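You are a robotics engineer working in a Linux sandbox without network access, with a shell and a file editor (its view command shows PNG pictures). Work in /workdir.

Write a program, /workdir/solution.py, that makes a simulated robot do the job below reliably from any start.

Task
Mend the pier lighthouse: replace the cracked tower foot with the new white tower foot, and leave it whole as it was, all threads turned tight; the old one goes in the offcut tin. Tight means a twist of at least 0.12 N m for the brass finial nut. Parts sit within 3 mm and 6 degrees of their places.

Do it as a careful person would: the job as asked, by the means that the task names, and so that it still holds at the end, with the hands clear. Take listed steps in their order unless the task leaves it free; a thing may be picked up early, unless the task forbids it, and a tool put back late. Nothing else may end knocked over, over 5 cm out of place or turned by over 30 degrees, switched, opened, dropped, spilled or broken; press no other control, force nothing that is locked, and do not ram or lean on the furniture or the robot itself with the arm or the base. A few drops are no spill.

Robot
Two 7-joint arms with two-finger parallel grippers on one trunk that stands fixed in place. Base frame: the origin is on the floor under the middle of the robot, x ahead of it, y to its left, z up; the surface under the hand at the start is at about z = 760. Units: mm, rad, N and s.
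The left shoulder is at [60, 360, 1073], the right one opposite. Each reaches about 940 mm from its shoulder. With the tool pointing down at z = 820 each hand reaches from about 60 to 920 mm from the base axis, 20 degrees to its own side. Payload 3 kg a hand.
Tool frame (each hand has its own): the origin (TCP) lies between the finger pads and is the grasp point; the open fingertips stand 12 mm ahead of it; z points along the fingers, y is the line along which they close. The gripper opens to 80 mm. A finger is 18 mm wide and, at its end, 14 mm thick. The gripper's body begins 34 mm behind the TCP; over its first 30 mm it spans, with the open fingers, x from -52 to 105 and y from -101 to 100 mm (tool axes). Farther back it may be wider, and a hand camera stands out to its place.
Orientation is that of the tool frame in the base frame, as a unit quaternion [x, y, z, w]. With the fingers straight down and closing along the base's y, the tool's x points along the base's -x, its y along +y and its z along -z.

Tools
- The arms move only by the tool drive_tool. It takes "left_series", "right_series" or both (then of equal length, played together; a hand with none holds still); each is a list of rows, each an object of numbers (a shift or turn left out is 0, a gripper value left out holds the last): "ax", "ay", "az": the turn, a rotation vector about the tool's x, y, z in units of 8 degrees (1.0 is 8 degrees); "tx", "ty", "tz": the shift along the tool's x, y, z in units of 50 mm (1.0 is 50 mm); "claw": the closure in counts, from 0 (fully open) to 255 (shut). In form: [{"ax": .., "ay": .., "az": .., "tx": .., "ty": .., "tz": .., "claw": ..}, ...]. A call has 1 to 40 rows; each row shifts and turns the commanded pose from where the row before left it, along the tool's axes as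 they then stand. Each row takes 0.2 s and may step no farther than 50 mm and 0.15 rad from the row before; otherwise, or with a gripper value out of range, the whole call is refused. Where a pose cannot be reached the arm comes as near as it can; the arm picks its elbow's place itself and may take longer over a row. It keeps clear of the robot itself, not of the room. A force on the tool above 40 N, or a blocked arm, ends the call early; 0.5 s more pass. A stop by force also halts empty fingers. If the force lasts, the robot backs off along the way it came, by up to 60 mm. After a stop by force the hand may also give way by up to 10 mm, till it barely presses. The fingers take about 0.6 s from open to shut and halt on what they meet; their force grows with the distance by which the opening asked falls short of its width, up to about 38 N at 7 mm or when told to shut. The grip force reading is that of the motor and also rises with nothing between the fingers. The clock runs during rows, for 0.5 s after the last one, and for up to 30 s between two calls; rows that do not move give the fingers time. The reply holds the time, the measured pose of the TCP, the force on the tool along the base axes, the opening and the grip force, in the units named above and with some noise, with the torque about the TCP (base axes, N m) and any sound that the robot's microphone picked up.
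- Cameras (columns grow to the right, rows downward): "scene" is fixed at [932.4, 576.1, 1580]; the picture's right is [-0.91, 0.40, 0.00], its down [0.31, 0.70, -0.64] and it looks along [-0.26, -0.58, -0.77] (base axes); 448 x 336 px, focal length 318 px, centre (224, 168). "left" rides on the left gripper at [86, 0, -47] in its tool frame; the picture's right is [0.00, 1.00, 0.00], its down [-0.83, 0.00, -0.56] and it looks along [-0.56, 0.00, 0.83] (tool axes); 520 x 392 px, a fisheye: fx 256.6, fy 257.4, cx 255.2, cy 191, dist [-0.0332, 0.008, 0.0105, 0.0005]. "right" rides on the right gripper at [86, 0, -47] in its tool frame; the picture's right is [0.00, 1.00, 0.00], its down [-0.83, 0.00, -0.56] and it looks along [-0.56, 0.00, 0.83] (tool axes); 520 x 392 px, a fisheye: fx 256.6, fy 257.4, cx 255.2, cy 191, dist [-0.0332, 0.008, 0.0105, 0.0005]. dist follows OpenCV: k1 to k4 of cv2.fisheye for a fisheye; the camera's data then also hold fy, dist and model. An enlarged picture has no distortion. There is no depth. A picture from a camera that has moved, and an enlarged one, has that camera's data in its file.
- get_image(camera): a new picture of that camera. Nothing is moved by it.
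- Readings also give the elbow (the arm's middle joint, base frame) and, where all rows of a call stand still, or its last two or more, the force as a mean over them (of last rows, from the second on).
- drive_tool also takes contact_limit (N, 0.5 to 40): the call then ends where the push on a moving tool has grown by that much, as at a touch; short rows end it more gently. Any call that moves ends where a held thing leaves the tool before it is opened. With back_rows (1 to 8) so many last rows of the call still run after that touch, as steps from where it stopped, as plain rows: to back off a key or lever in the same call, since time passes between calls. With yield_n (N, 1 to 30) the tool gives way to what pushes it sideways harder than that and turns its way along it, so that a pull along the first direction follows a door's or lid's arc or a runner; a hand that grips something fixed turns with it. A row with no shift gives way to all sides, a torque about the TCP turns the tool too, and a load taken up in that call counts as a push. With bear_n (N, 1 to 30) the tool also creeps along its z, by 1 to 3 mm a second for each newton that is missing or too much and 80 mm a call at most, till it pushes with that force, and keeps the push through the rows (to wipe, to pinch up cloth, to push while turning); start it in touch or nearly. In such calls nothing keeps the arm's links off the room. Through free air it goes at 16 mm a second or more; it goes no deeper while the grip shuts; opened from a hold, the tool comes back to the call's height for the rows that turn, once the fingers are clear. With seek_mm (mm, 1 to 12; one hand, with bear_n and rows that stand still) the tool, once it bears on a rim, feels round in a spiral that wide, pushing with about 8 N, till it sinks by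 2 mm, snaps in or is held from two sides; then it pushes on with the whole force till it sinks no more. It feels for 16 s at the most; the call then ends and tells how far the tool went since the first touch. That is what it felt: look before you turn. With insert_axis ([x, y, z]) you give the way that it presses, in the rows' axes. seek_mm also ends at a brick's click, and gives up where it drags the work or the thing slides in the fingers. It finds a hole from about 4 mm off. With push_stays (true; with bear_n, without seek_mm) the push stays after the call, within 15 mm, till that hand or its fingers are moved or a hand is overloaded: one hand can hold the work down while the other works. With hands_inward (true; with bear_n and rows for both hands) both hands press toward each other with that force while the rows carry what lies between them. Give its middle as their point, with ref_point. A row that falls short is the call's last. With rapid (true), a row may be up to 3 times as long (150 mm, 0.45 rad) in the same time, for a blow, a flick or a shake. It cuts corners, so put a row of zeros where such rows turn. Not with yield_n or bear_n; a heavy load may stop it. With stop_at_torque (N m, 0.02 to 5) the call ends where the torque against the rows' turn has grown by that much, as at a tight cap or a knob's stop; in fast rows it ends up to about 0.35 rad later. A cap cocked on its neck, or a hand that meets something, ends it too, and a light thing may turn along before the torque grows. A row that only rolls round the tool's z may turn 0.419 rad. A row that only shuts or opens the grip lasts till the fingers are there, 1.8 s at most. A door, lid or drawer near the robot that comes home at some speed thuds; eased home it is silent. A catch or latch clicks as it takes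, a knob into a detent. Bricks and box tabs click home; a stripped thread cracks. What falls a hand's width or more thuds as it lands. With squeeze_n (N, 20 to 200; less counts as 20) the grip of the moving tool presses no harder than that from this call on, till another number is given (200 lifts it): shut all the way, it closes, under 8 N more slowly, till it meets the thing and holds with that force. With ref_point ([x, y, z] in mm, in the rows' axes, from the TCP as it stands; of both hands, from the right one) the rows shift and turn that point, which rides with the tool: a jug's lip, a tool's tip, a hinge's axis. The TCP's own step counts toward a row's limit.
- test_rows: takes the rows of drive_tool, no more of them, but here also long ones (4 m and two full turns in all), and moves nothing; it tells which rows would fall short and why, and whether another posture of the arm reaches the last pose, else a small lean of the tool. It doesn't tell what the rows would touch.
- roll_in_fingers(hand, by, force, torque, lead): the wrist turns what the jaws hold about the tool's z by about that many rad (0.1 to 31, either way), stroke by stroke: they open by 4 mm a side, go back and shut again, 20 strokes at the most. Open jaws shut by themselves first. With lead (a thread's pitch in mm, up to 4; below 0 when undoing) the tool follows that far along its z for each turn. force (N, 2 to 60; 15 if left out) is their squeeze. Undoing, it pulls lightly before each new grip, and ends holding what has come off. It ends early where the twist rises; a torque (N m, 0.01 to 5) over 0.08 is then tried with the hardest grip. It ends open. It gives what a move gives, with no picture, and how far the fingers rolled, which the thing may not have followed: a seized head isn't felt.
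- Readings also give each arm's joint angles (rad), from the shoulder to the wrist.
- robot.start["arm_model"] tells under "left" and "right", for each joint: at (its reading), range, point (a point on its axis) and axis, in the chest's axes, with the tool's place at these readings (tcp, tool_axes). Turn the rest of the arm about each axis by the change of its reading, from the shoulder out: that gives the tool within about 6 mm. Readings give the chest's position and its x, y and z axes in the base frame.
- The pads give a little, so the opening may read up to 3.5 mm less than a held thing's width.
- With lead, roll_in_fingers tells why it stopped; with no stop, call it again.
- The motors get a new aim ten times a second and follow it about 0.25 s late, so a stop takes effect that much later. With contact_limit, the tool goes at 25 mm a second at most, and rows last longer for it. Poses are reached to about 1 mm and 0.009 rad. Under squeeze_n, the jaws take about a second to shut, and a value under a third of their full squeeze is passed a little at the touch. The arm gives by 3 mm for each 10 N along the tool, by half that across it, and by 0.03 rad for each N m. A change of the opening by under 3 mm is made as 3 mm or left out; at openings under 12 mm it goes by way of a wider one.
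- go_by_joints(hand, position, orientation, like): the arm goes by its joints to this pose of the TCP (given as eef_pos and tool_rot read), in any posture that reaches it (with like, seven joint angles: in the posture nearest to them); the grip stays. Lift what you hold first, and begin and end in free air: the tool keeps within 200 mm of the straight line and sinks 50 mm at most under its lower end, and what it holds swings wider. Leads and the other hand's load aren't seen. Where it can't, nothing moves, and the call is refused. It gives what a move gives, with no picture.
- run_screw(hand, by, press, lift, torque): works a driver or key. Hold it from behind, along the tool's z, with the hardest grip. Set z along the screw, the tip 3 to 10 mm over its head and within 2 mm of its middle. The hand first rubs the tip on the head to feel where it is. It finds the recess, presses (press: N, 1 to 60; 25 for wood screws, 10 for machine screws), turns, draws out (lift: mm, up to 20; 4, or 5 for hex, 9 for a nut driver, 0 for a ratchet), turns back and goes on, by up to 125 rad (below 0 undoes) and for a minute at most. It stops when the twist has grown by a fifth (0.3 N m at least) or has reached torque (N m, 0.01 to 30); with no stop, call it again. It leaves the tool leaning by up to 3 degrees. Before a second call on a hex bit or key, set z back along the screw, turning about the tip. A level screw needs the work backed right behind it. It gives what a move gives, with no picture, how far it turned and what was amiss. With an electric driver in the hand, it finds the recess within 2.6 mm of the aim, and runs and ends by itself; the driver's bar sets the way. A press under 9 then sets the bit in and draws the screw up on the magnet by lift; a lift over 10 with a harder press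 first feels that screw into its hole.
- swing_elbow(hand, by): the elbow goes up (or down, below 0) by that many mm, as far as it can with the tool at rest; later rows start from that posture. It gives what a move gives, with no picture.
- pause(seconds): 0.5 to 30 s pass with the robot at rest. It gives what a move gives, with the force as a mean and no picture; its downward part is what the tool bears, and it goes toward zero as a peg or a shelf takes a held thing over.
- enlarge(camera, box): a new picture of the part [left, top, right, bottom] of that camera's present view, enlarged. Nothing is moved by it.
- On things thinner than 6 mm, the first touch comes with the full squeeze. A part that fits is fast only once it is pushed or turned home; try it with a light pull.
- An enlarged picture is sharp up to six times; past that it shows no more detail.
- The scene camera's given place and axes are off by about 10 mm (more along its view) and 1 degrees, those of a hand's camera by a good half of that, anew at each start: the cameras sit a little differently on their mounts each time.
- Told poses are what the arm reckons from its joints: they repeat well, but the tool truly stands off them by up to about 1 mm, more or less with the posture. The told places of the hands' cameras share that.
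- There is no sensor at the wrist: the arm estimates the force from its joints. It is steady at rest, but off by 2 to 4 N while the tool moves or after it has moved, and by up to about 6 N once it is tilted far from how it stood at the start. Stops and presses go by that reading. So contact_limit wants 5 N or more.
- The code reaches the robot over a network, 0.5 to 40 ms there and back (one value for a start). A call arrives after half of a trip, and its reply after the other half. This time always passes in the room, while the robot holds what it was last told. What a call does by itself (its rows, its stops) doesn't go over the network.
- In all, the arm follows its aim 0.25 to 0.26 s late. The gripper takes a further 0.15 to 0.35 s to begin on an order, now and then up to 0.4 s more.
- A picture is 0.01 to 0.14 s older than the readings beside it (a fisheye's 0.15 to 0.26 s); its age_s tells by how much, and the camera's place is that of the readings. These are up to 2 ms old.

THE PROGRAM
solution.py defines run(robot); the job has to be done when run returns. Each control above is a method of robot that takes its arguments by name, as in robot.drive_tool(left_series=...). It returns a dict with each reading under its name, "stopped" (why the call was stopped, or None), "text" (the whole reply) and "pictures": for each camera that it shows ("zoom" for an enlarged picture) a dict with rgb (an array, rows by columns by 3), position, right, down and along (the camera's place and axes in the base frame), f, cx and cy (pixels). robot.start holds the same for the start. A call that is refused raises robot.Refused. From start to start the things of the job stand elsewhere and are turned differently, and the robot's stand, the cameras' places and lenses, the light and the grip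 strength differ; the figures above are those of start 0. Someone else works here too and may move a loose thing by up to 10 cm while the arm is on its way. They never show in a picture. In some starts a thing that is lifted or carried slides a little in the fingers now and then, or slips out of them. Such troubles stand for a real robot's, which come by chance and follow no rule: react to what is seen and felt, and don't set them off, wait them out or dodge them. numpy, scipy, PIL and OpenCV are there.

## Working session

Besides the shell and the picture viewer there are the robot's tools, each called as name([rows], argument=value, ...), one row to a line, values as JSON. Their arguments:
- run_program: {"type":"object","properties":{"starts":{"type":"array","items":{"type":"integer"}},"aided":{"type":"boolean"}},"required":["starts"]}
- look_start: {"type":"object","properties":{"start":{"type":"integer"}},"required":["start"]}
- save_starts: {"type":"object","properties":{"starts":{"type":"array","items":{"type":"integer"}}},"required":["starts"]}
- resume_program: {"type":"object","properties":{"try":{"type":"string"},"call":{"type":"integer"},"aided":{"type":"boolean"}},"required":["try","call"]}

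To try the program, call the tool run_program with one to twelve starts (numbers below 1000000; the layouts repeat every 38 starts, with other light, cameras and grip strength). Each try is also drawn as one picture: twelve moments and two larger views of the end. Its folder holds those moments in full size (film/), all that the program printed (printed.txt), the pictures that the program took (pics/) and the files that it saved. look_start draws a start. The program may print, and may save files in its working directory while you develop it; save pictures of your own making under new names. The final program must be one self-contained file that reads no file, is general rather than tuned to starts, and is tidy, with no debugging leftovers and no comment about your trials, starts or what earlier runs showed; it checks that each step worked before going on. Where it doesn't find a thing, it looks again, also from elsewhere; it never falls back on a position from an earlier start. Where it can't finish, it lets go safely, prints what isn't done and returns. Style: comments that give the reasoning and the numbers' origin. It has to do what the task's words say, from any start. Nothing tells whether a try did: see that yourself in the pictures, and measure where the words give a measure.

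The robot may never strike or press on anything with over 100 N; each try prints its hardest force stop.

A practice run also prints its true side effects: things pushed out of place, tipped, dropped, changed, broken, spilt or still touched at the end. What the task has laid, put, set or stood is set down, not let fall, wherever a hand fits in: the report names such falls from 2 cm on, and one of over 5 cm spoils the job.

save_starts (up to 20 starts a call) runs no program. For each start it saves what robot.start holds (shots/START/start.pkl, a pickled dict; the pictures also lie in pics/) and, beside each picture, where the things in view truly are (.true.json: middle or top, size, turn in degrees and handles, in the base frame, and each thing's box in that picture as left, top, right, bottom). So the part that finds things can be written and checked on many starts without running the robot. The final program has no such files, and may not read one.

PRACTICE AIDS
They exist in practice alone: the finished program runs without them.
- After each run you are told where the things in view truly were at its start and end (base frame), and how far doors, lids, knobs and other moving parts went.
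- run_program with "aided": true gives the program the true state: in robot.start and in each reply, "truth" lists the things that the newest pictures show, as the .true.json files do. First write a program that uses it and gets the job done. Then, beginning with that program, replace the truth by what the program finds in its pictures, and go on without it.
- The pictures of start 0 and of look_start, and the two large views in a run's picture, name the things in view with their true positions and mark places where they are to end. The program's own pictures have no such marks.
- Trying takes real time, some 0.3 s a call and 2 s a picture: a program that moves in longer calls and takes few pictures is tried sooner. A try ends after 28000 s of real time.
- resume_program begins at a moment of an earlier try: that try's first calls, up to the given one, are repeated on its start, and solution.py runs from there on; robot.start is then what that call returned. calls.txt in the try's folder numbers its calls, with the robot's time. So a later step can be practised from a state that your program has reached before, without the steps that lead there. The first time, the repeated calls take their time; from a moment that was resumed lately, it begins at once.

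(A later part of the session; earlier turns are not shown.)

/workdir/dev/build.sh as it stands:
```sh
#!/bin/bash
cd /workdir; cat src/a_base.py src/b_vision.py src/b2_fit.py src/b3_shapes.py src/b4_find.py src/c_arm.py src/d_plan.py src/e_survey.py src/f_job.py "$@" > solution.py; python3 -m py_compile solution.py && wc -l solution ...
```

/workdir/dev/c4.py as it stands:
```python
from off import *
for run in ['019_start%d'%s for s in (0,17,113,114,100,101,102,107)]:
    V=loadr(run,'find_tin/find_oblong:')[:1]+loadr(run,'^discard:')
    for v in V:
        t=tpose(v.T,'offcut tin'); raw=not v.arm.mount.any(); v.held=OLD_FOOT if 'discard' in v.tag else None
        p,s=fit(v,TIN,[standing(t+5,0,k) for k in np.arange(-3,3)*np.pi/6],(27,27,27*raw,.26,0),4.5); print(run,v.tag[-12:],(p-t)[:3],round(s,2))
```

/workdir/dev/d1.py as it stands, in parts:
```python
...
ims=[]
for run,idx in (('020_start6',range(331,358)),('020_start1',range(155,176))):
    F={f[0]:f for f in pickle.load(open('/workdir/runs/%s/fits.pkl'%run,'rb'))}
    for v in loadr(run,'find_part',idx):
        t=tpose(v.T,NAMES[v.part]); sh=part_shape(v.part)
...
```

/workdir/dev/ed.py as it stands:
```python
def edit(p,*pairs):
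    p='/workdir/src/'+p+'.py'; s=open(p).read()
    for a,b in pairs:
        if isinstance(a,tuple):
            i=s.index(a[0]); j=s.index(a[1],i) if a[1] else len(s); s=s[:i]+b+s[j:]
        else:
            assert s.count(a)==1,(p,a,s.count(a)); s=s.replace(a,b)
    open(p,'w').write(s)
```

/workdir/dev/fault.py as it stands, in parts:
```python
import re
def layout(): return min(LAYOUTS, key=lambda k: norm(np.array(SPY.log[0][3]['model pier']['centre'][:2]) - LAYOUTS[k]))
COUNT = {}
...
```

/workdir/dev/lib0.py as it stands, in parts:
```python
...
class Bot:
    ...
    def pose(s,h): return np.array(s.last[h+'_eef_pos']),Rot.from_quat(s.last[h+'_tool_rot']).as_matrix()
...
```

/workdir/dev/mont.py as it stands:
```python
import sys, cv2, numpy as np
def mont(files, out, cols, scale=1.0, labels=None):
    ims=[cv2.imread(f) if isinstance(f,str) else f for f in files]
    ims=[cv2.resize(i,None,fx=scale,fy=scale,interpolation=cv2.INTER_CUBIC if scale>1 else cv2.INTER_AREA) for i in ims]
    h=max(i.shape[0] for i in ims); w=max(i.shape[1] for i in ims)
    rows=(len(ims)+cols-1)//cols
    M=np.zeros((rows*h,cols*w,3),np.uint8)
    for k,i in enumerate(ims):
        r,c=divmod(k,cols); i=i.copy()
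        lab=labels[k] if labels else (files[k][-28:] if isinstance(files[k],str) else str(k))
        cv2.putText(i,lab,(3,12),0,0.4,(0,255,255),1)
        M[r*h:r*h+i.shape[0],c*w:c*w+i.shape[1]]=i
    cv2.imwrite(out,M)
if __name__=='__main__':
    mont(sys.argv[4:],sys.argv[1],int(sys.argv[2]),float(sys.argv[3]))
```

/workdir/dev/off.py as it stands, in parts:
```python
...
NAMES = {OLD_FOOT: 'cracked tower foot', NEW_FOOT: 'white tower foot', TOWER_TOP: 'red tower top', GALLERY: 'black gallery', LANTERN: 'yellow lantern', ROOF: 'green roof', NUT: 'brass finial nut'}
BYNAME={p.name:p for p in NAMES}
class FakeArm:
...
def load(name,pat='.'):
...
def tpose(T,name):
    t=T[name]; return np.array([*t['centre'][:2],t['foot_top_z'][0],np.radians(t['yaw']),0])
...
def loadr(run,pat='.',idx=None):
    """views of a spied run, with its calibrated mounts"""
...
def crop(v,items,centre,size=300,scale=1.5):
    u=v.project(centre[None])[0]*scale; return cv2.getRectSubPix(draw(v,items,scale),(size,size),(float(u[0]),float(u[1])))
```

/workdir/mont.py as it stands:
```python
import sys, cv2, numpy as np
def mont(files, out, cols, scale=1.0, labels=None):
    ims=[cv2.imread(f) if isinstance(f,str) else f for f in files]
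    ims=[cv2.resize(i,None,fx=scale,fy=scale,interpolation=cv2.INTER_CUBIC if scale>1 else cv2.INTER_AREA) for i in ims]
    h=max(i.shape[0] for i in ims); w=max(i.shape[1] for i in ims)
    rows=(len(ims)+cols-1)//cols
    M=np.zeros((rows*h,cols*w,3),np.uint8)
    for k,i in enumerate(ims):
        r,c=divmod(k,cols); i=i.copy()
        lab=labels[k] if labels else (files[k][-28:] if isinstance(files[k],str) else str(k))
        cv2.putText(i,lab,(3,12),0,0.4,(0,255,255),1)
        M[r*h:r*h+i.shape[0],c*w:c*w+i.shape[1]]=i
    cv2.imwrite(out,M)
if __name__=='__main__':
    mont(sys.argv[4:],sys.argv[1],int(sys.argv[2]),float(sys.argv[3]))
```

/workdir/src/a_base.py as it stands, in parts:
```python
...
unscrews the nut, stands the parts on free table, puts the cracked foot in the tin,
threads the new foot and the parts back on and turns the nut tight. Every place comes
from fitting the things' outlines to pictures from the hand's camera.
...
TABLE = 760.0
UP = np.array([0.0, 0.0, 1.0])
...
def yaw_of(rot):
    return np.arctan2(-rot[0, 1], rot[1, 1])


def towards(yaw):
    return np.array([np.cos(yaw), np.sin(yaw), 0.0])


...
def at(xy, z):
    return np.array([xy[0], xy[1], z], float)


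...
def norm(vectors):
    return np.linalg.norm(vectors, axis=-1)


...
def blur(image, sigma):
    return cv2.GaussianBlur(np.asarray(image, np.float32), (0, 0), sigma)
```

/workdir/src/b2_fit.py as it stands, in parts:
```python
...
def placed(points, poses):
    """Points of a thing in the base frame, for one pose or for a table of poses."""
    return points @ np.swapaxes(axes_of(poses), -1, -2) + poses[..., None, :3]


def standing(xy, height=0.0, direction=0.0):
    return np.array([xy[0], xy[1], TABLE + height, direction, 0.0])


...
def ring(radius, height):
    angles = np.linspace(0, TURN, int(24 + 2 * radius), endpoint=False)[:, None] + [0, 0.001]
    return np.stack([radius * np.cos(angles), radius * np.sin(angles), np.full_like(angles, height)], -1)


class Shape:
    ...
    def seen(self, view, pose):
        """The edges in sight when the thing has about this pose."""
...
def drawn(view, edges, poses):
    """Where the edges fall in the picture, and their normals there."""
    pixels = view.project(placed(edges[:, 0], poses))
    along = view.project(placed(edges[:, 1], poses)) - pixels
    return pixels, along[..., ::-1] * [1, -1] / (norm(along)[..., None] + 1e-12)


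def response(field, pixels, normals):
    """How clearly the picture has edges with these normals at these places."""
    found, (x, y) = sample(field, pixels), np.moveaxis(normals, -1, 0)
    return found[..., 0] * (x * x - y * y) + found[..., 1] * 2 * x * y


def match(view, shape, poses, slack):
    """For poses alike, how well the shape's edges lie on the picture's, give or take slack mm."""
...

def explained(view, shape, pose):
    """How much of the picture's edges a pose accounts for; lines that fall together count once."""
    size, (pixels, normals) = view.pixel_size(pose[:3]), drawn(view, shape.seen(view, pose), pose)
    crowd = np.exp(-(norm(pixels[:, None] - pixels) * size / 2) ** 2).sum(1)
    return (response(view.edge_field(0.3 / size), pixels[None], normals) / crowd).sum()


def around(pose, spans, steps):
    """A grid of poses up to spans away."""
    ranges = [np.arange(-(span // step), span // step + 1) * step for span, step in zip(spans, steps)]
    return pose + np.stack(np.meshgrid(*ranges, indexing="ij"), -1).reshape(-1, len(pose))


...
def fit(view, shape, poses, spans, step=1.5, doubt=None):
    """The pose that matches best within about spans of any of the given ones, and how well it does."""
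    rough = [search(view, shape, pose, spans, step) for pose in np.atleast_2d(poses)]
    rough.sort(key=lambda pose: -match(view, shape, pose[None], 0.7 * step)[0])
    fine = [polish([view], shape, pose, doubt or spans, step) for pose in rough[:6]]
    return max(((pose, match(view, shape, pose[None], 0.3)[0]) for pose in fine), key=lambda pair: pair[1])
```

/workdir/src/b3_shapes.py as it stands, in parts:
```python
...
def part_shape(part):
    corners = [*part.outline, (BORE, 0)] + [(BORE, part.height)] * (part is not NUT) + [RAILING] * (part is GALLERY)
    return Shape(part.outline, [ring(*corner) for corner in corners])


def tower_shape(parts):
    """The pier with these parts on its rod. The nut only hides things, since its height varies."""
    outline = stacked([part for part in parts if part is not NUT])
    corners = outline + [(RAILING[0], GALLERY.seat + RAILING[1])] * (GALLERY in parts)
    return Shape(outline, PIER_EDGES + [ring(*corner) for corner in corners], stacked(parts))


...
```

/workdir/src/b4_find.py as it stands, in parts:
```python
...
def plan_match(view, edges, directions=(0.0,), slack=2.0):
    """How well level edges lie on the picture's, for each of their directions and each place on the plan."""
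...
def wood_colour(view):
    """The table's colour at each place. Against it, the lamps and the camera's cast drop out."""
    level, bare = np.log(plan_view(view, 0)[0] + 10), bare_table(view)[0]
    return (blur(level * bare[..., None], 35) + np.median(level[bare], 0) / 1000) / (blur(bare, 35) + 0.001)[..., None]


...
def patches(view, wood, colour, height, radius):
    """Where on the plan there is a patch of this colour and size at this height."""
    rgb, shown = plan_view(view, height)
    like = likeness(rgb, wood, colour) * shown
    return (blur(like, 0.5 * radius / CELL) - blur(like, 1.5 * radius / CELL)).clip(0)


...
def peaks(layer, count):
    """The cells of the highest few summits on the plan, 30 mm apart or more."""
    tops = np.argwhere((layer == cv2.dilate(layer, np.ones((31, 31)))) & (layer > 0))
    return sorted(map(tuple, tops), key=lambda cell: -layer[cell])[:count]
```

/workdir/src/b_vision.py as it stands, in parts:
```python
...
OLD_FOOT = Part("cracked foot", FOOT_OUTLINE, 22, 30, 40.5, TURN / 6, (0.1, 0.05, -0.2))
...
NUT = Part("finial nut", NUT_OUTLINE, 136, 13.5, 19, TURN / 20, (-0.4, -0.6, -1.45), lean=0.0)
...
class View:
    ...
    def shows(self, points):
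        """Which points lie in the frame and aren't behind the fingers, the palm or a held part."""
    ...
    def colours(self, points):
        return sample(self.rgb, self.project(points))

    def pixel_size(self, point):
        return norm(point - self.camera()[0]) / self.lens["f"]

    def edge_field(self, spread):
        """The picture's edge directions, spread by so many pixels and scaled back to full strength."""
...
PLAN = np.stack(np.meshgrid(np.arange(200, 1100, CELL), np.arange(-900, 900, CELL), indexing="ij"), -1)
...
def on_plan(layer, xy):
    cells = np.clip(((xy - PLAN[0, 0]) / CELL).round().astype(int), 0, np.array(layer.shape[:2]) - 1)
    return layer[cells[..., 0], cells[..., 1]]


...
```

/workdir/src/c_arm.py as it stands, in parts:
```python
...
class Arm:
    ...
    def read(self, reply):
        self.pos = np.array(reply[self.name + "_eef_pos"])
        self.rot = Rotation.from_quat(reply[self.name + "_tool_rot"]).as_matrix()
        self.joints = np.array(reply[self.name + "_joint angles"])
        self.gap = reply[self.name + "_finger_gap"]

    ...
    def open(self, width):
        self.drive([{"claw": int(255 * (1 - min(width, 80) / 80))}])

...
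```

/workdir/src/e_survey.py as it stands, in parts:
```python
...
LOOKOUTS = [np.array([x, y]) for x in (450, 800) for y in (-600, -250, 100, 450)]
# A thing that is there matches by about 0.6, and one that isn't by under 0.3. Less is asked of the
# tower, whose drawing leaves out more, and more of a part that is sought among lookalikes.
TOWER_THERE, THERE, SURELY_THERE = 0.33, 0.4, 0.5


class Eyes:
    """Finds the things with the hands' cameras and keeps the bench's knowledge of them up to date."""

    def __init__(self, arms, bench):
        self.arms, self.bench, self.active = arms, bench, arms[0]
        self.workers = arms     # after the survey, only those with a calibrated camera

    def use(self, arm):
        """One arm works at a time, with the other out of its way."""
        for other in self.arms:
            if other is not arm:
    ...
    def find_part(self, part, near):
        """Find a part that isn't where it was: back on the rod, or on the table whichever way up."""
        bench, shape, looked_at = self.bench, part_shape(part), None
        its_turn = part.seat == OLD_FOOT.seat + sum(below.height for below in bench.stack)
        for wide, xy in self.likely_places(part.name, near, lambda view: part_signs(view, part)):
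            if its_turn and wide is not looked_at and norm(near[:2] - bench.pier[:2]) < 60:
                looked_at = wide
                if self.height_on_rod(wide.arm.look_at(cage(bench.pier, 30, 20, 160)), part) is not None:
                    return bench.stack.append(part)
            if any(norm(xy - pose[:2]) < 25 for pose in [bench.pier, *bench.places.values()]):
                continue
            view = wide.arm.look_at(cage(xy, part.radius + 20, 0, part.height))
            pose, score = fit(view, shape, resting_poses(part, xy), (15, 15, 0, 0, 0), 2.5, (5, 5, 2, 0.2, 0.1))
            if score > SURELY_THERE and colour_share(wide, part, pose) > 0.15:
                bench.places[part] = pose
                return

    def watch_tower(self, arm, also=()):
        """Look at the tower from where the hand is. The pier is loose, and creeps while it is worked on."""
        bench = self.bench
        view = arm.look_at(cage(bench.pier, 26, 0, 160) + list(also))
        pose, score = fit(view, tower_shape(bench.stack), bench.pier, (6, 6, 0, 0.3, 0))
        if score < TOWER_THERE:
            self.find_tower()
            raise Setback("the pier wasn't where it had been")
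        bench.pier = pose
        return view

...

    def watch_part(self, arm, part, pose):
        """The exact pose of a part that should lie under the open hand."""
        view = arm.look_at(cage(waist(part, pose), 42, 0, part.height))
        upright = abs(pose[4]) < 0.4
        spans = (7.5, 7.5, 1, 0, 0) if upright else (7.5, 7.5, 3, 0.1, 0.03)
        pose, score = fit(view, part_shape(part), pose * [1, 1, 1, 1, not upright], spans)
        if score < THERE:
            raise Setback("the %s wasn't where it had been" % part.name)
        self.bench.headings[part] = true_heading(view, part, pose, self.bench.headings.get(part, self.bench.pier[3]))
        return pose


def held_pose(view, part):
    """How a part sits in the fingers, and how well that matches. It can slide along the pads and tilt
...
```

View /workdir/v/a.png

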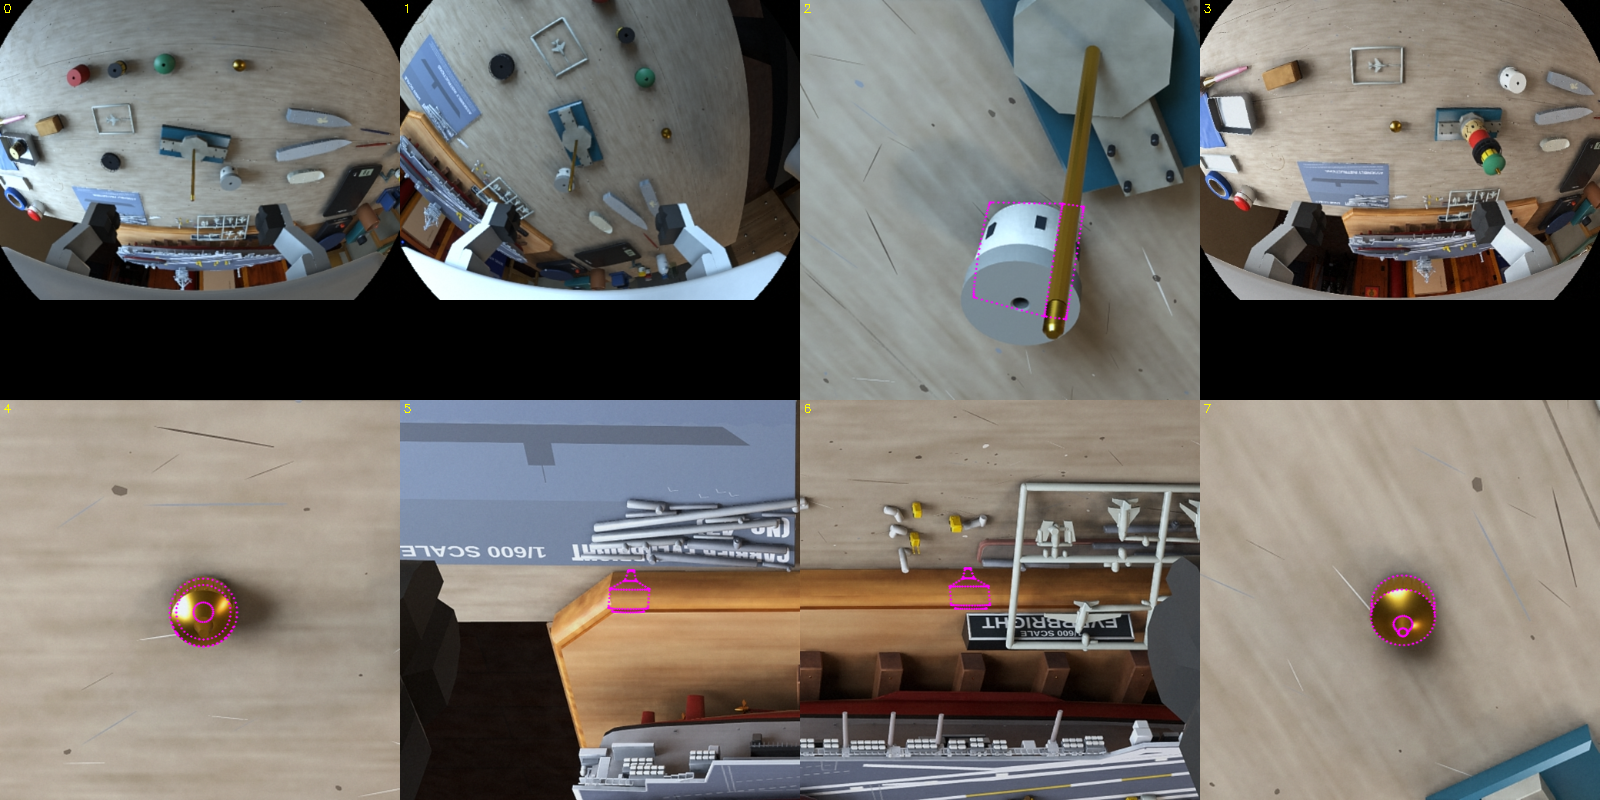

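```bash
cd /workdir/dev && export OMP_NUM_THREADS=1 OPENBLAS_NUM_THREADS=1 && cat > s2.py <<'E'
from off import *
import collections
def sure(view,shape,pose):
    e=shape.seen(view,pose)
    if len(e)<12: return 0
    px,n=drawn(view,e,pose); r=response(view.edge_field(0.3/view.pixel_size(pose[:3])),px[None],n)
    return np.linalg.eigvals(np.linalg.solve(n.T@n,n.T*r@n)).real.min()
D=collections.defaultdict(list); rng=np.random.default_rng(0)
for run in sys.argv[1:]:
    F=collections.defaultdict(list)
    for f in pickle.load(open('/workdir/runs/%s/fits.pkl'%run,'rb')): F[f[0]].append(f)
    for v in loadr(run):
        pier=tpose(v.T,'model pier'); stack=[p for p in [OLD_FOOT]+NEW if NAMES[p] in v.T and norm(tpose(v.T,NAMES[p])[:3]-at(pier,TABLE+p.seat))<8]
        v.held=v.part if v.part and v.gap<v.part.width+4 and 'thread' in v.tag else None
        for i,who,tag,p,s in F[v.i]:
            if who=='watch_tower':
                if 'tighten' in tag and rng.random()<.8: continue
                sh=tower_shape(stack); D['tower'].append((s,sure(v,sh,p)))
                if rng.random()<.3:
                    q,t=fit(v,sh,p+np.r_[rng.uniform(15,60)*towards(p[3]+rng.normal(0,.2)+np.pi*rng.integers(2)),0,0],(6,6,0,.3,0)); D['tower F'].append((t,sure(v,sh,q)))
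            elif who in('watch_part','find_part','height_on_rod'):
                sh=part_shape(v.part); ok=norm(placed(v.part.height/2*UP,p)[0]-v.T[NAMES[v.part]]['centre'])<6
                D[who+(' nut' if v.part is NUT else '')+('' if ok else ' F')].append((s,sure(v,sh,p)))
        if v.held and v.tag.startswith('put_on/thread/watch_tower') and v.pos[2]>925:
            p,s=held_pose(v,v.part); D['held'+(' nut' if v.part is NUT else '')].append((s,sure(v,part_shape(v.part),p)))
        v.fields={}
for k,x in sorted(D.items()):
    x=np.sort(np.array(x),0); x=x[::-1] if k.endswith('F') else x
    print('%-20s'%k,len(x),x[:4,0],x[len(x)//2,0].round(2),'|',x[:4,1],x[len(x)//2,1].round(2))
E
(python3 s2.py 020_start{1,2,3,4,5} > /tmp/a.txt &  python3 s2.py 020_start{6,17,113} 019_start10{0,1} > /tmp/b.txt; wait); cat /tmp/a.txt; echo; cat /tmp/b.txt
```

```text
find_part            14 [0.52 0.55 0.61 0.8 ] 0.87 | [0.38 0.51 0.57 0.76] 0.83
find_part nut        1 [0.64] 0.64 | [0.62] 0.62
find_part nut F      4 [0.47 0.44 0.43 0.2 ] 0.43 | [ 0.4   0.17 -0.01 -0.14] -0.01
height_on_rod        25 [0.57 0.57 0.58 0.58] 0.75 | [0.48 0.53 0.55 0.56] 0.68
height_on_rod F      2 [0.22 0.  ] 0.0 | [ 0.15 -0.03] -0.03
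height_on_rod nut    106 [0.49 0.51 0.55 0.56] 0.63 | [0.43 0.48 0.48 0.49] 0.59
held                 25 [0.58 0.7  0.73 0.74] 0.81 | [0.46 0.65 0.68 0.69] 0.78
held nut             5 [0.5  0.64 0.64 0.66] 0.64 | [0.44 0.54 0.55 0.56] 0.55
tower                184 [0.46 0.5  0.51 0.51] 0.63 | [0.43 0.45 0.46 0.46] 0.59
tower F              50 [0.39 0.29 0.24 0.18] 0.08 | [0.22 0.18 0.17 0.12] 0.03
watch_part           59 [0.57 0.64 0.67 0.68] 0.88 | [0.51 0.58 0.64 0.64] 0.85
watch_part F         3 [0.53 0.09 0.01] 0.09 | [0.5  0.01 0.01] 0.01
watch_part nut       11 [0.61 0.67 0.68 0.7 ] 0.71 | [0.57 0.61 0.62 0.66] 0.67

find_part            7 [0.77 0.77 0.79 0.82] 0.82 | [0.71 0.72 0.73 0.73] 0.73
find_part F          40 [0.48 0.39 0.38 0.34] 0.19 | [0.34 0.23 0.23 0.22] 0.06
height_on_rod        21 [0.57 0.6  0.62 0.63] 0.74 | [0.48 0.54 0.55 0.59] 0.67
height_on_rod F      10 [0.2  0.12 0.08 0.07] 0.05 | [0.17 0.04 0.04 0.03] 0.02
height_on_rod nut    97 [0.42 0.42 0.42 0.44] 0.58 | [0.34 0.37 0.37 0.38] 0.55
held                 20 [0.64 0.66 0.69 0.7 ] 0.79 | [0.6  0.61 0.65 0.66] 0.75
held nut             4 [0.42 0.59 0.6  0.63] 0.6 | [0.26 0.44 0.51 0.55] 0.51
tower                176 [0.47 0.5  0.51 0.51] 0.61 | [0.45 0.45 0.46 0.47] 0.57
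tower F              47 [0.23 0.21 0.21 0.19] 0.09 | [0.2  0.16 0.13 0.11] 0.03
watch_part           50 [0.58 0.69 0.69 0.7 ] 0.85 | [0.53 0.61 0.62 0.63] 0.8
watch_part F         2 [0.05 0.05] 0.05 | [ 0.01 -0.02] -0.02
watch_part nut       9 [0.6  0.62 0.64 0.66] 0.66 | [0.53 0.58 0.58 0.6 ] 0.62
```

```bash
cd /workdir/dev && export OMP_NUM_THREADS=1 OPENBLAS_NUM_THREADS=1 && cat > d2.py <<'E'
from off import *
ims=[];jm=[]
for run in ('020_start113','020_start2','020_start5'):
    V=loadr(run,'put_on/thread/watch_tower:finial'); v=V[0]; v.held=NUT
    p,s=held_pose(v,NUT); ims.append(crop(v,[(part_shape(NUT),p)],p[:3]+8*UP,400,1.7))
    F={f[0]:f for f in pickle.load(open('/workdir/runs/%s/fits.pkl'%run,'rb')) if f[1]=='height_on_rod' and 'nut' in f[2]}
    f=min(F.values(),key=lambda f:f[4]); v=loadr(run,'.',[f[0]])[0]; print(f[2],f[4])
    jm.append(crop(v,[(part_shape(NUT),f[3])],f[3][:3]+8*UP,400,1.7))
mont(ims+jm,'v/a.png',3)
E
python3 d2.py
```

```text
put_on/tighten/grip_nut/watch_tower:finial nut 0.4611649015084871
put_on/thread/watch_tower:finial nut 0.4853987639808232
put_on/tighten/grip_nut/watch_tower:finial nut 0.585651947130116
```

View /workdir/v/a.png

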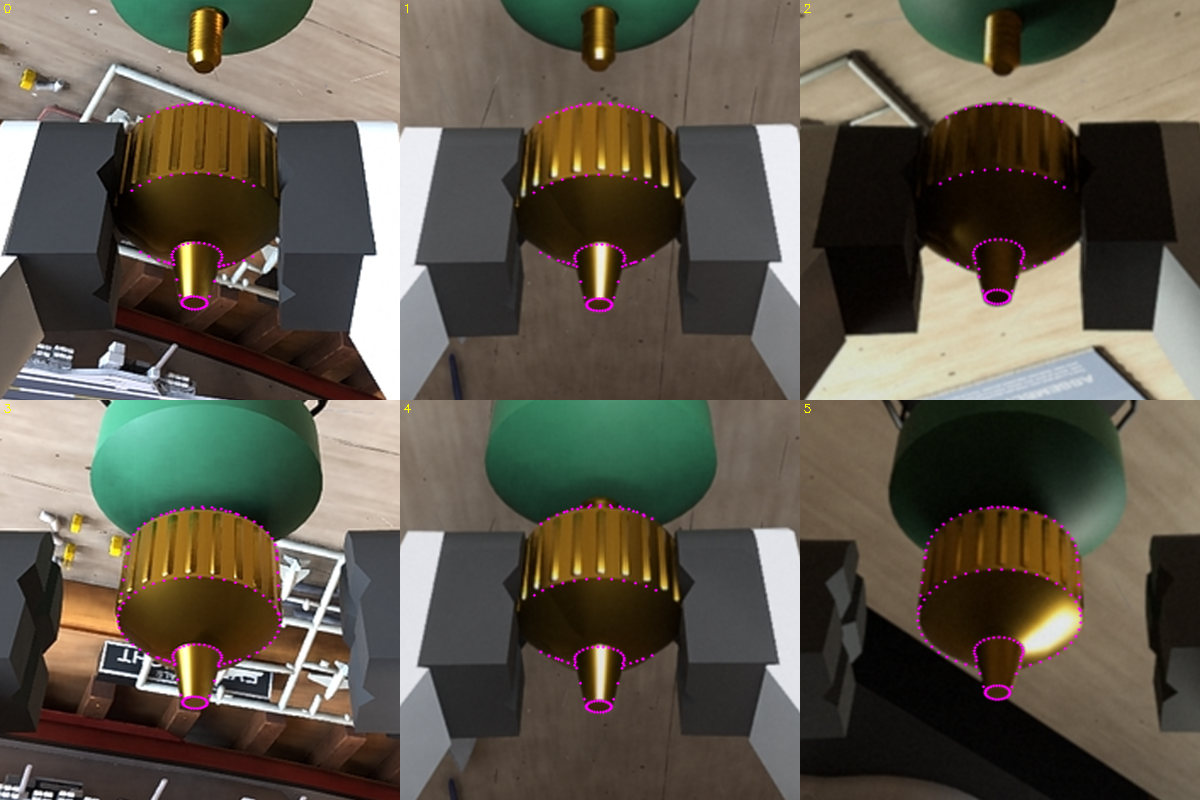

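```bash
cd /workdir/dev && export OMP_NUM_THREADS=1 OPENBLAS_NUM_THREADS=1 && python3 - <<'E'
from ed import edit
edit('b2_fit',('int(24 + 2 * radius)','int(6 + 3.5 * radius)'))
E
(python3 s2.py 020_start{1,2,3,4,5} > /tmp/a.txt &  python3 s2.py 020_start{6,17,113} 019_start10{0,1} > /tmp/b.txt; wait); cat /tmp/a.txt /tmp/b.txt | sort | sed 's/\[.*|//'
```

```text
find_part            14  [0.34 0.48 0.58 0.74] 0.86
find_part            7  [0.72 0.72 0.72 0.73] 0.73
find_part F          40  [0.3  0.22 0.19 0.17] 0.06
find_part nut        1  [0.65] 0.65
find_part nut F      4  [ 0.48  0.18  0.04 -0.16] 0.04
height_on_rod        21  [0.5  0.56 0.6  0.61] 0.7
height_on_rod        25  [0.51 0.55 0.57 0.57] 0.76
height_on_rod F      10  [0.16 0.04 0.04 0.02] 0.01
height_on_rod F      2  [ 0.19 -0.03] -0.03
height_on_rod nut    106  [0.52 0.53 0.53 0.53] 0.61
height_on_rod nut    97  [0.38 0.41 0.43 0.43] 0.59
held                 20  [0.64 0.65 0.65 0.68] 0.74
held                 25  [0.5  0.62 0.65 0.69] 0.78
held nut             4  [0.27 0.48 0.56 0.62] 0.56
held nut             5  [0.5  0.56 0.57 0.6 ] 0.57
tower                176  [0.45 0.46 0.46 0.49] 0.57
tower                184  [0.44 0.46 0.46 0.46] 0.59
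tower F              47  [0.2  0.16 0.12 0.12] 0.03
tower F              50  [0.22 0.16 0.15 0.12] 0.03
watch_part           50  [0.49 0.6  0.6  0.6 ] 0.81
watch_part           59  [0.48 0.6  0.61 0.62] 0.84
watch_part F         2  [ 0.01 -0.02] -0.02
watch_part F         3  [0.49 0.01 0.  ] 0.01
watch_part nut       11  [0.6  0.63 0.67 0.68] 0.7
watch_part nut       9  [0.57 0.58 0.62 0.62] 0.64
```

```bash
cd /workdir/dev && export OMP_NUM_THREADS=1 OPENBLAS_NUM_THREADS=1 && python3 - <<'E'
from ed import edit
edit('b2_fit',(('def explained','def around'),'''def evidence(view, shape, pose):
    """For each edge in sight: its place in the picture (in mm), its normal, and how clearly it is there."""
    size, edges = view.pixel_size(pose[:3]), shape.seen(view, pose)
    if len(edges) < 12:
        return np.eye(2), np.eye(2), np.zeros(2)
    pixels, normals = drawn(view, edges, pose)
    return pixels * size, normals, response(view.edge_field(0.3 / size), pixels[None], normals)[0]


def sureness(view, shape, pose):
    """The match in the direction where it is worst: edges that all run one way prove nothing."""
    _, normals, clear = evidence(view, shape, pose)
    return np.linalg.eigvals(np.linalg.solve(normals.T @ normals + np.eye(2), normals.T * clear @ normals)).real.min()


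def explained(view, shape, pose):
    """How much of the picture's edges a pose accounts for; lines that fall together count once."""
    places, _, clear = evidence(view, shape, pose)
    return (clear / np.exp(-(norm(places[:, None] - places) / 2) ** 2).sum(1)).sum()


'''),
('return max(((pose, match(view, shape, pose[None], 0.3)[0]) for pose in fine)','return max(((pose, sureness(view, shape, pose)) for pose in fine)'))
s=open('/workdir/src/e_survey.py').read()
edit('e_survey',(('# A thing that is there matches','\n\nclass Eyes'),'''# A thing that is there matches by about 0.6, and one that isn't by about 0.1.
# More is asked of a thing that is sought among lookalikes.
THERE, SURELY_THERE = 0.3, 0.45
'''))
s=open('/workdir/src/e_survey.py').read(); open('/workdir/src/e_survey.py','w').write(s.replace('TOWER_THERE','THERE'))
E
python3 c4.py | cut -c1-80; cat > w3.py <<'E'
from off import *
import os
out=[]
for run in sorted(os.path.basename(r) for r in glob.glob('/workdir/runs/0[12][90]_start*')):
    if run.startswith('010'): continue
    V=[v for v in loadr(run) if v.cam!='zoom' and v.arm and v.arm.mount.any()]
    if len(V)>12 and run!='020_start6': V=V[:2] if run.startswith('019') else V[:12]
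    for v in V:
        a=FakeArm(v.arm.name); a.mount=v.arm.mount; v.arm=a
        for p in NEW:
            c=np.array(v.T[NAMES[p]]['centre'])
            if c[2]<795 and v.shows(c[None])[0] and norm(c[:2]-v.pos[:2]-90*towards(yaw_of(v.rot))[:2])<260: out.append((v,p.name,c))
print(len(out))
R=[]
for v,n,c in out:
    part=BYNAME[n]; radius, height = max(part.outline, key=lambda corner: corner[0] + corner[1] / 2)
    wood=wood_colour(v); spot=v.pos[:2]+90*towards(yaw_of(v.rot))[:2]
    col=np.log(v.colours(placed(ring(.6*radius,0)[:,0],standing(c,part.height))[None]).mean((0,1))+10)-on_plan(wood,c[:2])
    R.append((v.run,v.i,n,c,v.T[NAMES[part]]['tilt'],col,spot,*[np.float16(x) for x in (patches(v,wood,part.colour,height,radius),plan_match(v,ring(radius,height))[0],plan_match(v,ring(part.radius,part.height))[0])]))
pickle.dump(R,open('/tmp/signs.pkl','wb'))
for r in R:
    if r[2]=='new foot': print(r[0][-8:],r[1],r[4],r[5],np.array([cv2.dilate(np.float32(x),np.ones((7,7)))[tuple(((r[3][:2]-PLAN[0,0])/2).astype(int))] for x in r[7:]]))
E
time python3 w3.py | awk 'NR%2==1'
```

```text
019_start0 find_oblong: [ 3.24 -4.6  -7.9 ] 0.72
019_start17 find_oblong: [-9.82 -0.45  6.55] 0.63
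019_start113 find_oblong: [ 1.58 -0.76 -1.52] 0.72
019_start114 find_oblong: [-1.85  7.41 -4.35] 0.55
019_start100 find_oblong: [0.73 0.33 0.  ] 0.62
019_start100 cracked foot [-0.68  0.26  0.  ] 0.68
019_start101 find_oblong: [0.52 1.3  0.  ] 0.64
019_start101 cracked foot [-0.91  0.03  0.  ] 0.7
019_start102 find_oblong: [0.62 1.39 0.  ] 0.67
019_start102 cracked foot [4.38 0.93 0.  ] 0.32
019_start107 find_oblong: [-0.02  1.34  0.  ] 0.67
019_start107 cracked foot [6.03 9.56 0.  ] 0.51
201
9_start0 67 0 [0.32 0.42 0.53] [0.35 0.82 0.75]
9_start0 147 0 [0.31 0.41 0.53] [0.35 0.83 0.77]
9_start0 227 0 [0.32 0.41 0.53] [0.35 0.82 0.76]
9_start0 307 0 [0.31 0.41 0.52] [0.35 0.82 0.76]
9_start0 387 0 [0.32 0.41 0.52] [0.35 0.81 0.76]
start100 43 0 [0.07 0.11 0.15] [0.3  0.73 0.46]
start101 43 0 [0.21 0.31 0.4 ] [0.23 0.78 0.63]
start102 43 0 [0.23 0.35 0.44] [0.39 0.67 0.76]
start107 43 0 [0.32 0.41 0.5 ] [0.28 0.78 0.62]
start113 67 0 [0.14 0.24 0.33] [0.34 0.79 0.73]
start113 147 0 [0.21 0.31 0.4 ] [0.34 0.81 0.77]
start113 227 0 [0.19 0.29 0.38] [0.35 0.8  0.74]
start113 307 0 [0.15 0.25 0.34] [0.33 0.79 0.73]
start113 387 0 [0.2  0.3  0.39] [0.35 0.79 0.73]
start114 67 0 [0.33 0.43 0.53] [0.44 0.79 0.75]
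start114 147 0 [0.33 0.43 0.53] [0.43 0.79 0.76]
start114 227 0 [0.33 0.43 0.53] [0.42 0.79 0.75]
start114 307 0 [0.34 0.44 0.54] [0.43 0.8  0.77]
start114 387 0 [0.33 0.43 0.53] [0.43 0.79 0.76]
_start17 67 0 [0.29 0.39 0.48] [0.35 0.78 0.7 ]
_start17 147 0 [0.21 0.38 0.48] [0.32 0.78 0.72]
_start17 227 0 [0.23 0.39 0.49] [0.32 0.79 0.73]
_start17 307 0 [0.18 0.34 0.47] [0.29 0.79 0.7 ]
_start17 387 0 [0.2  0.36 0.47] [0.32 0.79 0.73]
0_start0 67 0 [0.32 0.41 0.53] [0.35 0.81 0.75]
0_start1 43 0 [0.33 0.41 0.49] [0.43 0.73 0.81]
0_start1 158 0 [0.35 0.43 0.52] [0.38 0.77 0.68]
start113 8 0 [0.21 0.31 0.4 ] [0.34 0.8  0.77]
_start17 8 0 [0.23 0.4  0.49] [0.31 0.79 0.73]
0_start2 8 0 [0.35 0.44 0.53] [0.29 0.77 0.63]
0_start2 171 0 [0.36 0.45 0.54] [0.3  0.76 0.61]
0_start3 43 0 [0.28 0.37 0.46] [0.39 0.67 0.46]
0_start3 204 0 [0.33 0.42 0.52] [0.28 0.85 0.56]
0_start4 43 0 [0.31 0.41 0.51] [0.45 0.77 0.69]
0_start5 43 0 [0.28 0.37 0.48] [0.28 0.78 0.61]
0_start6 43 0 [0.34 0.42 0.51] [0.49 0.74 0.68]
0_start6 272 0 [0.35 0.43 0.51] [0.46 0.73 0.68]
0_start6 336 180 [-0.16 -0.07  0.03] [0.   0.71 0.75]
0_start6 368 180 [-0.17 -0.08  0.  ] [0.   0.6  0.63]
0_start6 400 180 [-0.2  -0.12 -0.04] [0.   0.68 0.74]
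0_start7 43 0 [0.31 0.4  0.49] [0.35 0.76 0.63]
real	6m3.068s
user	5m57.625s
sys	0m7.591s
```

```bash
cd /workdir/dev && export OMP_NUM_THREADS=1 OPENBLAS_NUM_THREADS=1 && cat > w4.py <<'E'
from off import *
R=[r for r in pickle.load(open('/tmp/signs.pkl','rb')) if not(r[0].startswith('019') and r[1]>70)]
def sm(x): return blur(x,1)
Fs={'old':lambda c,e,t:c*(0.4+e),'a':lambda c,e,t:(c+0.15*e.clip(0)**2)*(0.4+e),'b':lambda c,e,t:(c+0.3*e.clip(0)**2)*(0.4+e),'c':lambda c,e,t:(c+0.1)*e.clip(0)**2,'d':lambda c,e,t:(c+0.2)*e.clip(0)**2,'e':lambda c,e,t:(c+0.3)*e.clip(0)}
for name,f in Fs.items():
    bad=[]
    for r in R:
        s=f(*[np.float32(x) for x in r[7:]])*np.exp(-(norm(PLAN-r[6])/350)**2)
        others=[q[3][:2] for q in R if q[:2]==r[:2] and q is not r]
        P=[PLAN[c] for c in peaks(s,30)]; P=[p for p in P if not any(norm(p-o)<25 for o in others)]
        k=next((k for k,p in enumerate(P) if norm(p-r[3][:2])<15),99)
        if k>0: bad.append('%s%s:%d'%(r[2][:3],'' if r[4]<5 else '*',k))
    print(name,len(R),' '.join(sorted(bad)))
E
python3 w4.py
```

```text
old 161 fin:1 fin:1 fin:1 lan:99 new*:99 new*:99 new*:99 new*:99 new*:99 new*:99 new:1 new:99 red:99 red:99 red:99 red:99
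a 161 fin:1 fin:1 fin:2 lan:99 new*:99 new*:99 new*:99 new*:99 new*:99 new*:99 new:99 new:99
b 161 fin:1 fin:1 fin:2 lan:99 new*:10 new*:19 new*:4 new*:9 new*:99 new*:99 new:99 new:99
c 161 fin:1 fin:1 fin:4 lan:99 new*:10 new*:2 new*:4 new*:5 new*:99 new*:99 new:99 new:99
d 161 fin:1 fin:1 fin:6 lan:99 new*:1 new*:1 new*:4 new*:6 new*:99 new*:99 new:99 new:99
e 161 fin:1 fin:1 fin:4 lan:99 new*:1 new*:2 new*:3 new*:6 new*:99 new*:99 new:99 new:99 red:1 red:1 red:1 red:1
```

```bash
cd /workdir && ls runs/020_start17 runs/020_start17/film | head -30 | tr '\n' ' '; python3 -c "
from PIL import Image
im=Image.open('runs/020_start17/film.png'); print(im.size)"
```

```text
runs/020_start17: calls.txt film film.png fits.pkl log.pkl pics printed.txt solution.py  runs/020_start17/film: 00_0s.png 01_52s.png 02_78s.png 03_115s.png 04_166s.png 05_209s.png 06_294s.png 07_371s.png 08_510s.png 09_699s.png 10_776s.png 11_872s.png (1280, 1000)
```

View /workdir/runs/020_start17/film.png

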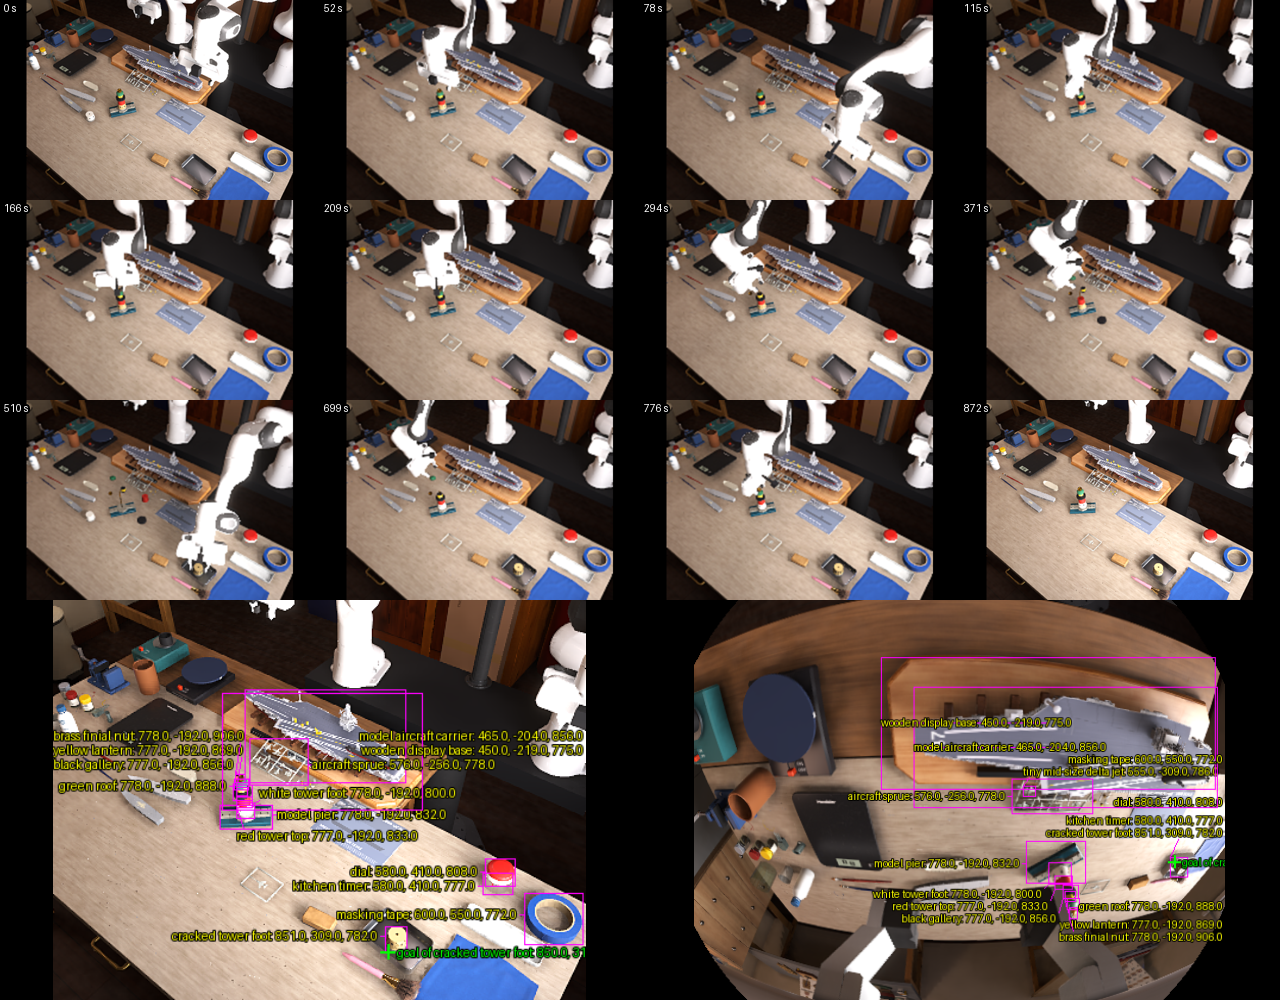

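```bash
cd /workdir/dev && cat > drift.py <<'E'
import pickle,sys,numpy as np
for run in sys.argv[1:]:
    L=pickle.load(open('/workdir/runs/%s/log.pkl'%run,'rb')); last=None; print(run)
    for i,(tag,rep,st,T,call,args) in enumerate(L):
        t=T.get('model pier')
        if not t: continue
        p=np.array([*t['centre'][:2],t['yaw']])
        if last is None or abs(p-last).max()>=2: print(' ',i,tag.split(':')[0][-32:],p,np.array(st['right_eef_pos']),np.array(st['right_ft_force']).round()); last=p
E
python3 drift.py 020_start17 020_start2 019_start101
```

```text
020_start17
  0  [ 787. -186.  145.] [ 432.5 -312.7 1077.8] [0. 0. 0.]
  143 f/take/lift_off/unscrew/turn_nut [ 787. -188.  144.] [ 786.3 -187.1  914.7] [-1. -0.  1.]
  534 put_on/tighten/turn_nut [ 785. -189.  143.] [ 784.8 -188.8  912.8] [ 2. -0. -0.]
  562 put_on/tighten/turn_nut [ 784. -191.  141.] [ 783.3 -191.   910.1] [ 1. -2. -1.]
  569 put_on/tighten/turn_nut [ 783. -191.  139.] [ 782.2 -190.9  910. ] [ 1. -4. -0.]
  602 put_on/tighten/watch_tower [ 781. -192.  139.] [ 780.8 -190.8  909.4] [ 3. -2.  4.]
  614 put_on/tighten/watch_tower [ 781. -193.  137.] [ 781.1 -191.3  908.9] [ 4. -1.  3.]
  616 put_on/tighten [ 779. -194.  136.] [ 780.2 -191.5  908.9] [-2. -3.  2.]
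  619 put_on/tighten [ 778. -192.  130.] [ 780.1 -190.3  908.8] [-1. -2.  4.]
020_start2
  0  [ 436. -154.  -92.] [ 384.6 -393.7 1132.3] [0. 0. 0.]
  77 f/take/lift_off/unscrew/turn_nut [ 438. -153.  -89.] [ 437.8 -152.6  910.5] [1. 0. 3.]
  84 f/take/lift_off/unscrew/turn_nut [ 440. -153.  -89.] [ 439.9 -153.5  911.3] [-1.  0.  4.]
  91 f/take/lift_off/unscrew/turn_nut [ 440. -153.  -87.] [ 440.6 -152.6  912.2] [1. 2. 1.]
  105 f/take/lift_off/unscrew/turn_nut [ 442. -153.  -86.] [ 441.8 -153.   912.4] [-0. -3.  2.]
  112 f/take/lift_off/unscrew/turn_nut [ 443. -152.  -83.] [ 443.2 -152.1  914.5] [-1.  2.  1.]
  119 f/take/lift_off/unscrew/turn_nut [ 445. -152.  -81.] [ 444.4 -151.6  913.8] [ 2. -2.  2.]
  492 put_on/tighten/turn_nut [ 446. -151.  -83.] [ 446.4 -151.4  911.5] [-0. -0. -1.]
  506 put_on/tighten/turn_nut [ 445. -150.  -85.] [ 444.9 -150.3  909.8] [-0.  0. -0.]
  562 put_on/tighten [ 447. -150.  -87.] [ 446.4 -150.4  909.2] [ 1. -2.  2.]
  568 put_on/tighten [ 446. -150.  -90.] [ 445.6 -150.2  908.8] [-2. -0.  3.]
019_start101
  0  [ 432. -187. -128.] [ 352.7 -418.7 1146.6] [0. 0. 0.]
  84 f/take/lift_off/unscrew/turn_nut [ 434. -188. -126.] [ 434.  -187.9  911.3] [1. 3. 2.]
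  112 f/take/lift_off/unscrew/turn_nut [ 436. -189. -125.] [ 435.5 -188.9  913.4] [-3. -2.  0.]
  261 discard/take/lift_off [ 437. -188. -123.] [ 437.  -188.   949.5] [-1.  2. -1.]
  447 put_on/tighten/turn_nut [ 437. -190. -123.] [ 437.1 -189.1  913.3] [-0.  1. -2.]
  461 put_on/tighten/turn_nut [ 437. -190. -126.] [ 437.2 -190.5  912. ] [-2.  0.  1.]
  505 put_on/tighten [ 439. -192. -127.] [ 437.7 -190.9  909.9] [-0.  4.  4.]
  517 put_on/tighten [ 439. -193. -129.] [ 438.  -191.5  909.8] [1. 2. 4.]
  535 put_on/tighten [ 437. -192. -134.] [ 437.1 -191.4  907.8] [-1.  0. -0.]
```

```bash
cd /workdir/dev && cat > tight.py <<'E'
import pickle,sys,glob,numpy as np
for pat in sys.argv[1:]:
  for run in sorted(glob.glob('/workdir/runs/%s*'%pat)):
    L=pickle.load(open(run+'/log.pkl','rb')); F=[f for f in pickle.load(open(run+'/fits.pkl','rb')) if f[1]=='watch_tower' and 'tighten' in f[2]]
    out=[]
    for a,b in zip(F,F[1:]):
        if 'grip_nut' in b[2]: out.append('|'); continue
        rel=[L[f[0]][3]['brass finial nut']['yaw']-L[f[0]][3]['model pier']['yaw'] if L[f[0]][3] else 0 for f in (a,b)]
        out.append('%d/%d'%(round((a[3][3]-b[3][3])*57.3),-((rel[1]-rel[0]+180)%360-180)))
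    if out: print(run[-8:],' '.join(out[-(60 if run.endswith('100') else 16):]),'grip',max(l[2]['right_grasp_force'] for l in L[F[-3][0]:]),'fz',L[F[-3][0]][2]['right_ft_force'][2]-L[F[-1][0]][2]['right_ft_force'][2])
E
python3 tight.py 019 020 | cut -c1-400
```

```text
start100 | | | | | | | 0/12 0/13 0/13 0/13 0/13 0/13 1/12 0/13 0/13 0/12 0/12 0/11 0/0 0/2 0/1 1/0 0/0 0/0 0/0 -1/1 1/0 0/2 0/-1 0/0 | 0/0 0/1 0/0 0/0 0/0 0/0 0/0 0/0 0/1 0/1 0/0 0/0 0/11 4/0 0/0 grip 20.6 fz 0.4
start101 0/12 0/13 0/13 0/12 1/13 0/13 0/11 0/13 -1/11 0/12 0/5 0/2 1/5 0/0 6/1 0/0 grip 23.6 fz -0.09999999999999998
start102 0/12 0/13 0/13 0/12 0/13 0/13 0/13 0/12 0/13 0/12 0/13 0/12 0/8 1/0 3/1 0/0 grip 37.1 fz 1.9
start107 0/12 0/13 0/13 0/13 0/12 0/13 0/13 0/12 0/13 0/12 0/11 0/2 0/0 0/1 5/0 0/0 grip 25.1 fz 0.0
0_start0 | | 1/12 0/13 -1/11 0/13 0/13 1/12 0/13 0/12 0/13 0/12 0/13 0/12 6/3 0/0 grip 38.6 fz 3.9
0_start1 0/12 0/13 0/12 0/13 0/13 0/12 0/13 0/13 0/11 0/9 0/7 0/1 0/3 0/0 6/0 0/0 grip 30.2 fz 1.7
start113 0/12 0/13 0/13 0/12 0/8 0/0 0/1 0/0 0/1 0/1 1/1 0/1 1/0 0/0 3/0 0/0 grip 23.2 fz -0.9
_start17 0/13 0/12 0/13 0/12 -2/13 1/13 0/12 0/13 0/12 1/12 0/11 0/11 0/4 2/1 5/2 0/0 grip 33.4 fz 1.4000000000000001
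0_start2 0/13 0/13 0/12 0/13 0/13 0/12 0/13 0/12 0/13 0/11 2/6 0/0 0/1 1/0 2/3 0/0 grip 33.5 fz 2.1
0_start3 0/13 0/12 0/13 0/12 0/13 0/12 0/13 0/13 0/12 0/10 0/0 0/6 0/4 0/0 6/0 0/0 grip 26.9 fz 0.7000000000000001
0_start4 0/13 0/12 0/13 0/13 0/13 0/12 0/13 0/12 0/13 0/12 1/11 0/11 0/3 0/3 7/2 0/0 grip 37.2 fz 4.2
0_start5 1/12 -1/13 0/13 0/12 0/13 0/12 0/12 0/13 0/13 1/11 0/13 -1/10 0/10 1/1 3/2 0/0 grip 37.9 fz 5.2
0_start7 | | 0/13 0/13 0/12 0/13 0/12 0/13 0/12 0/13 0/13 0/12 0/13 0/12 3/7 0/0 grip 33.5 fz 2.4000000000000004
```

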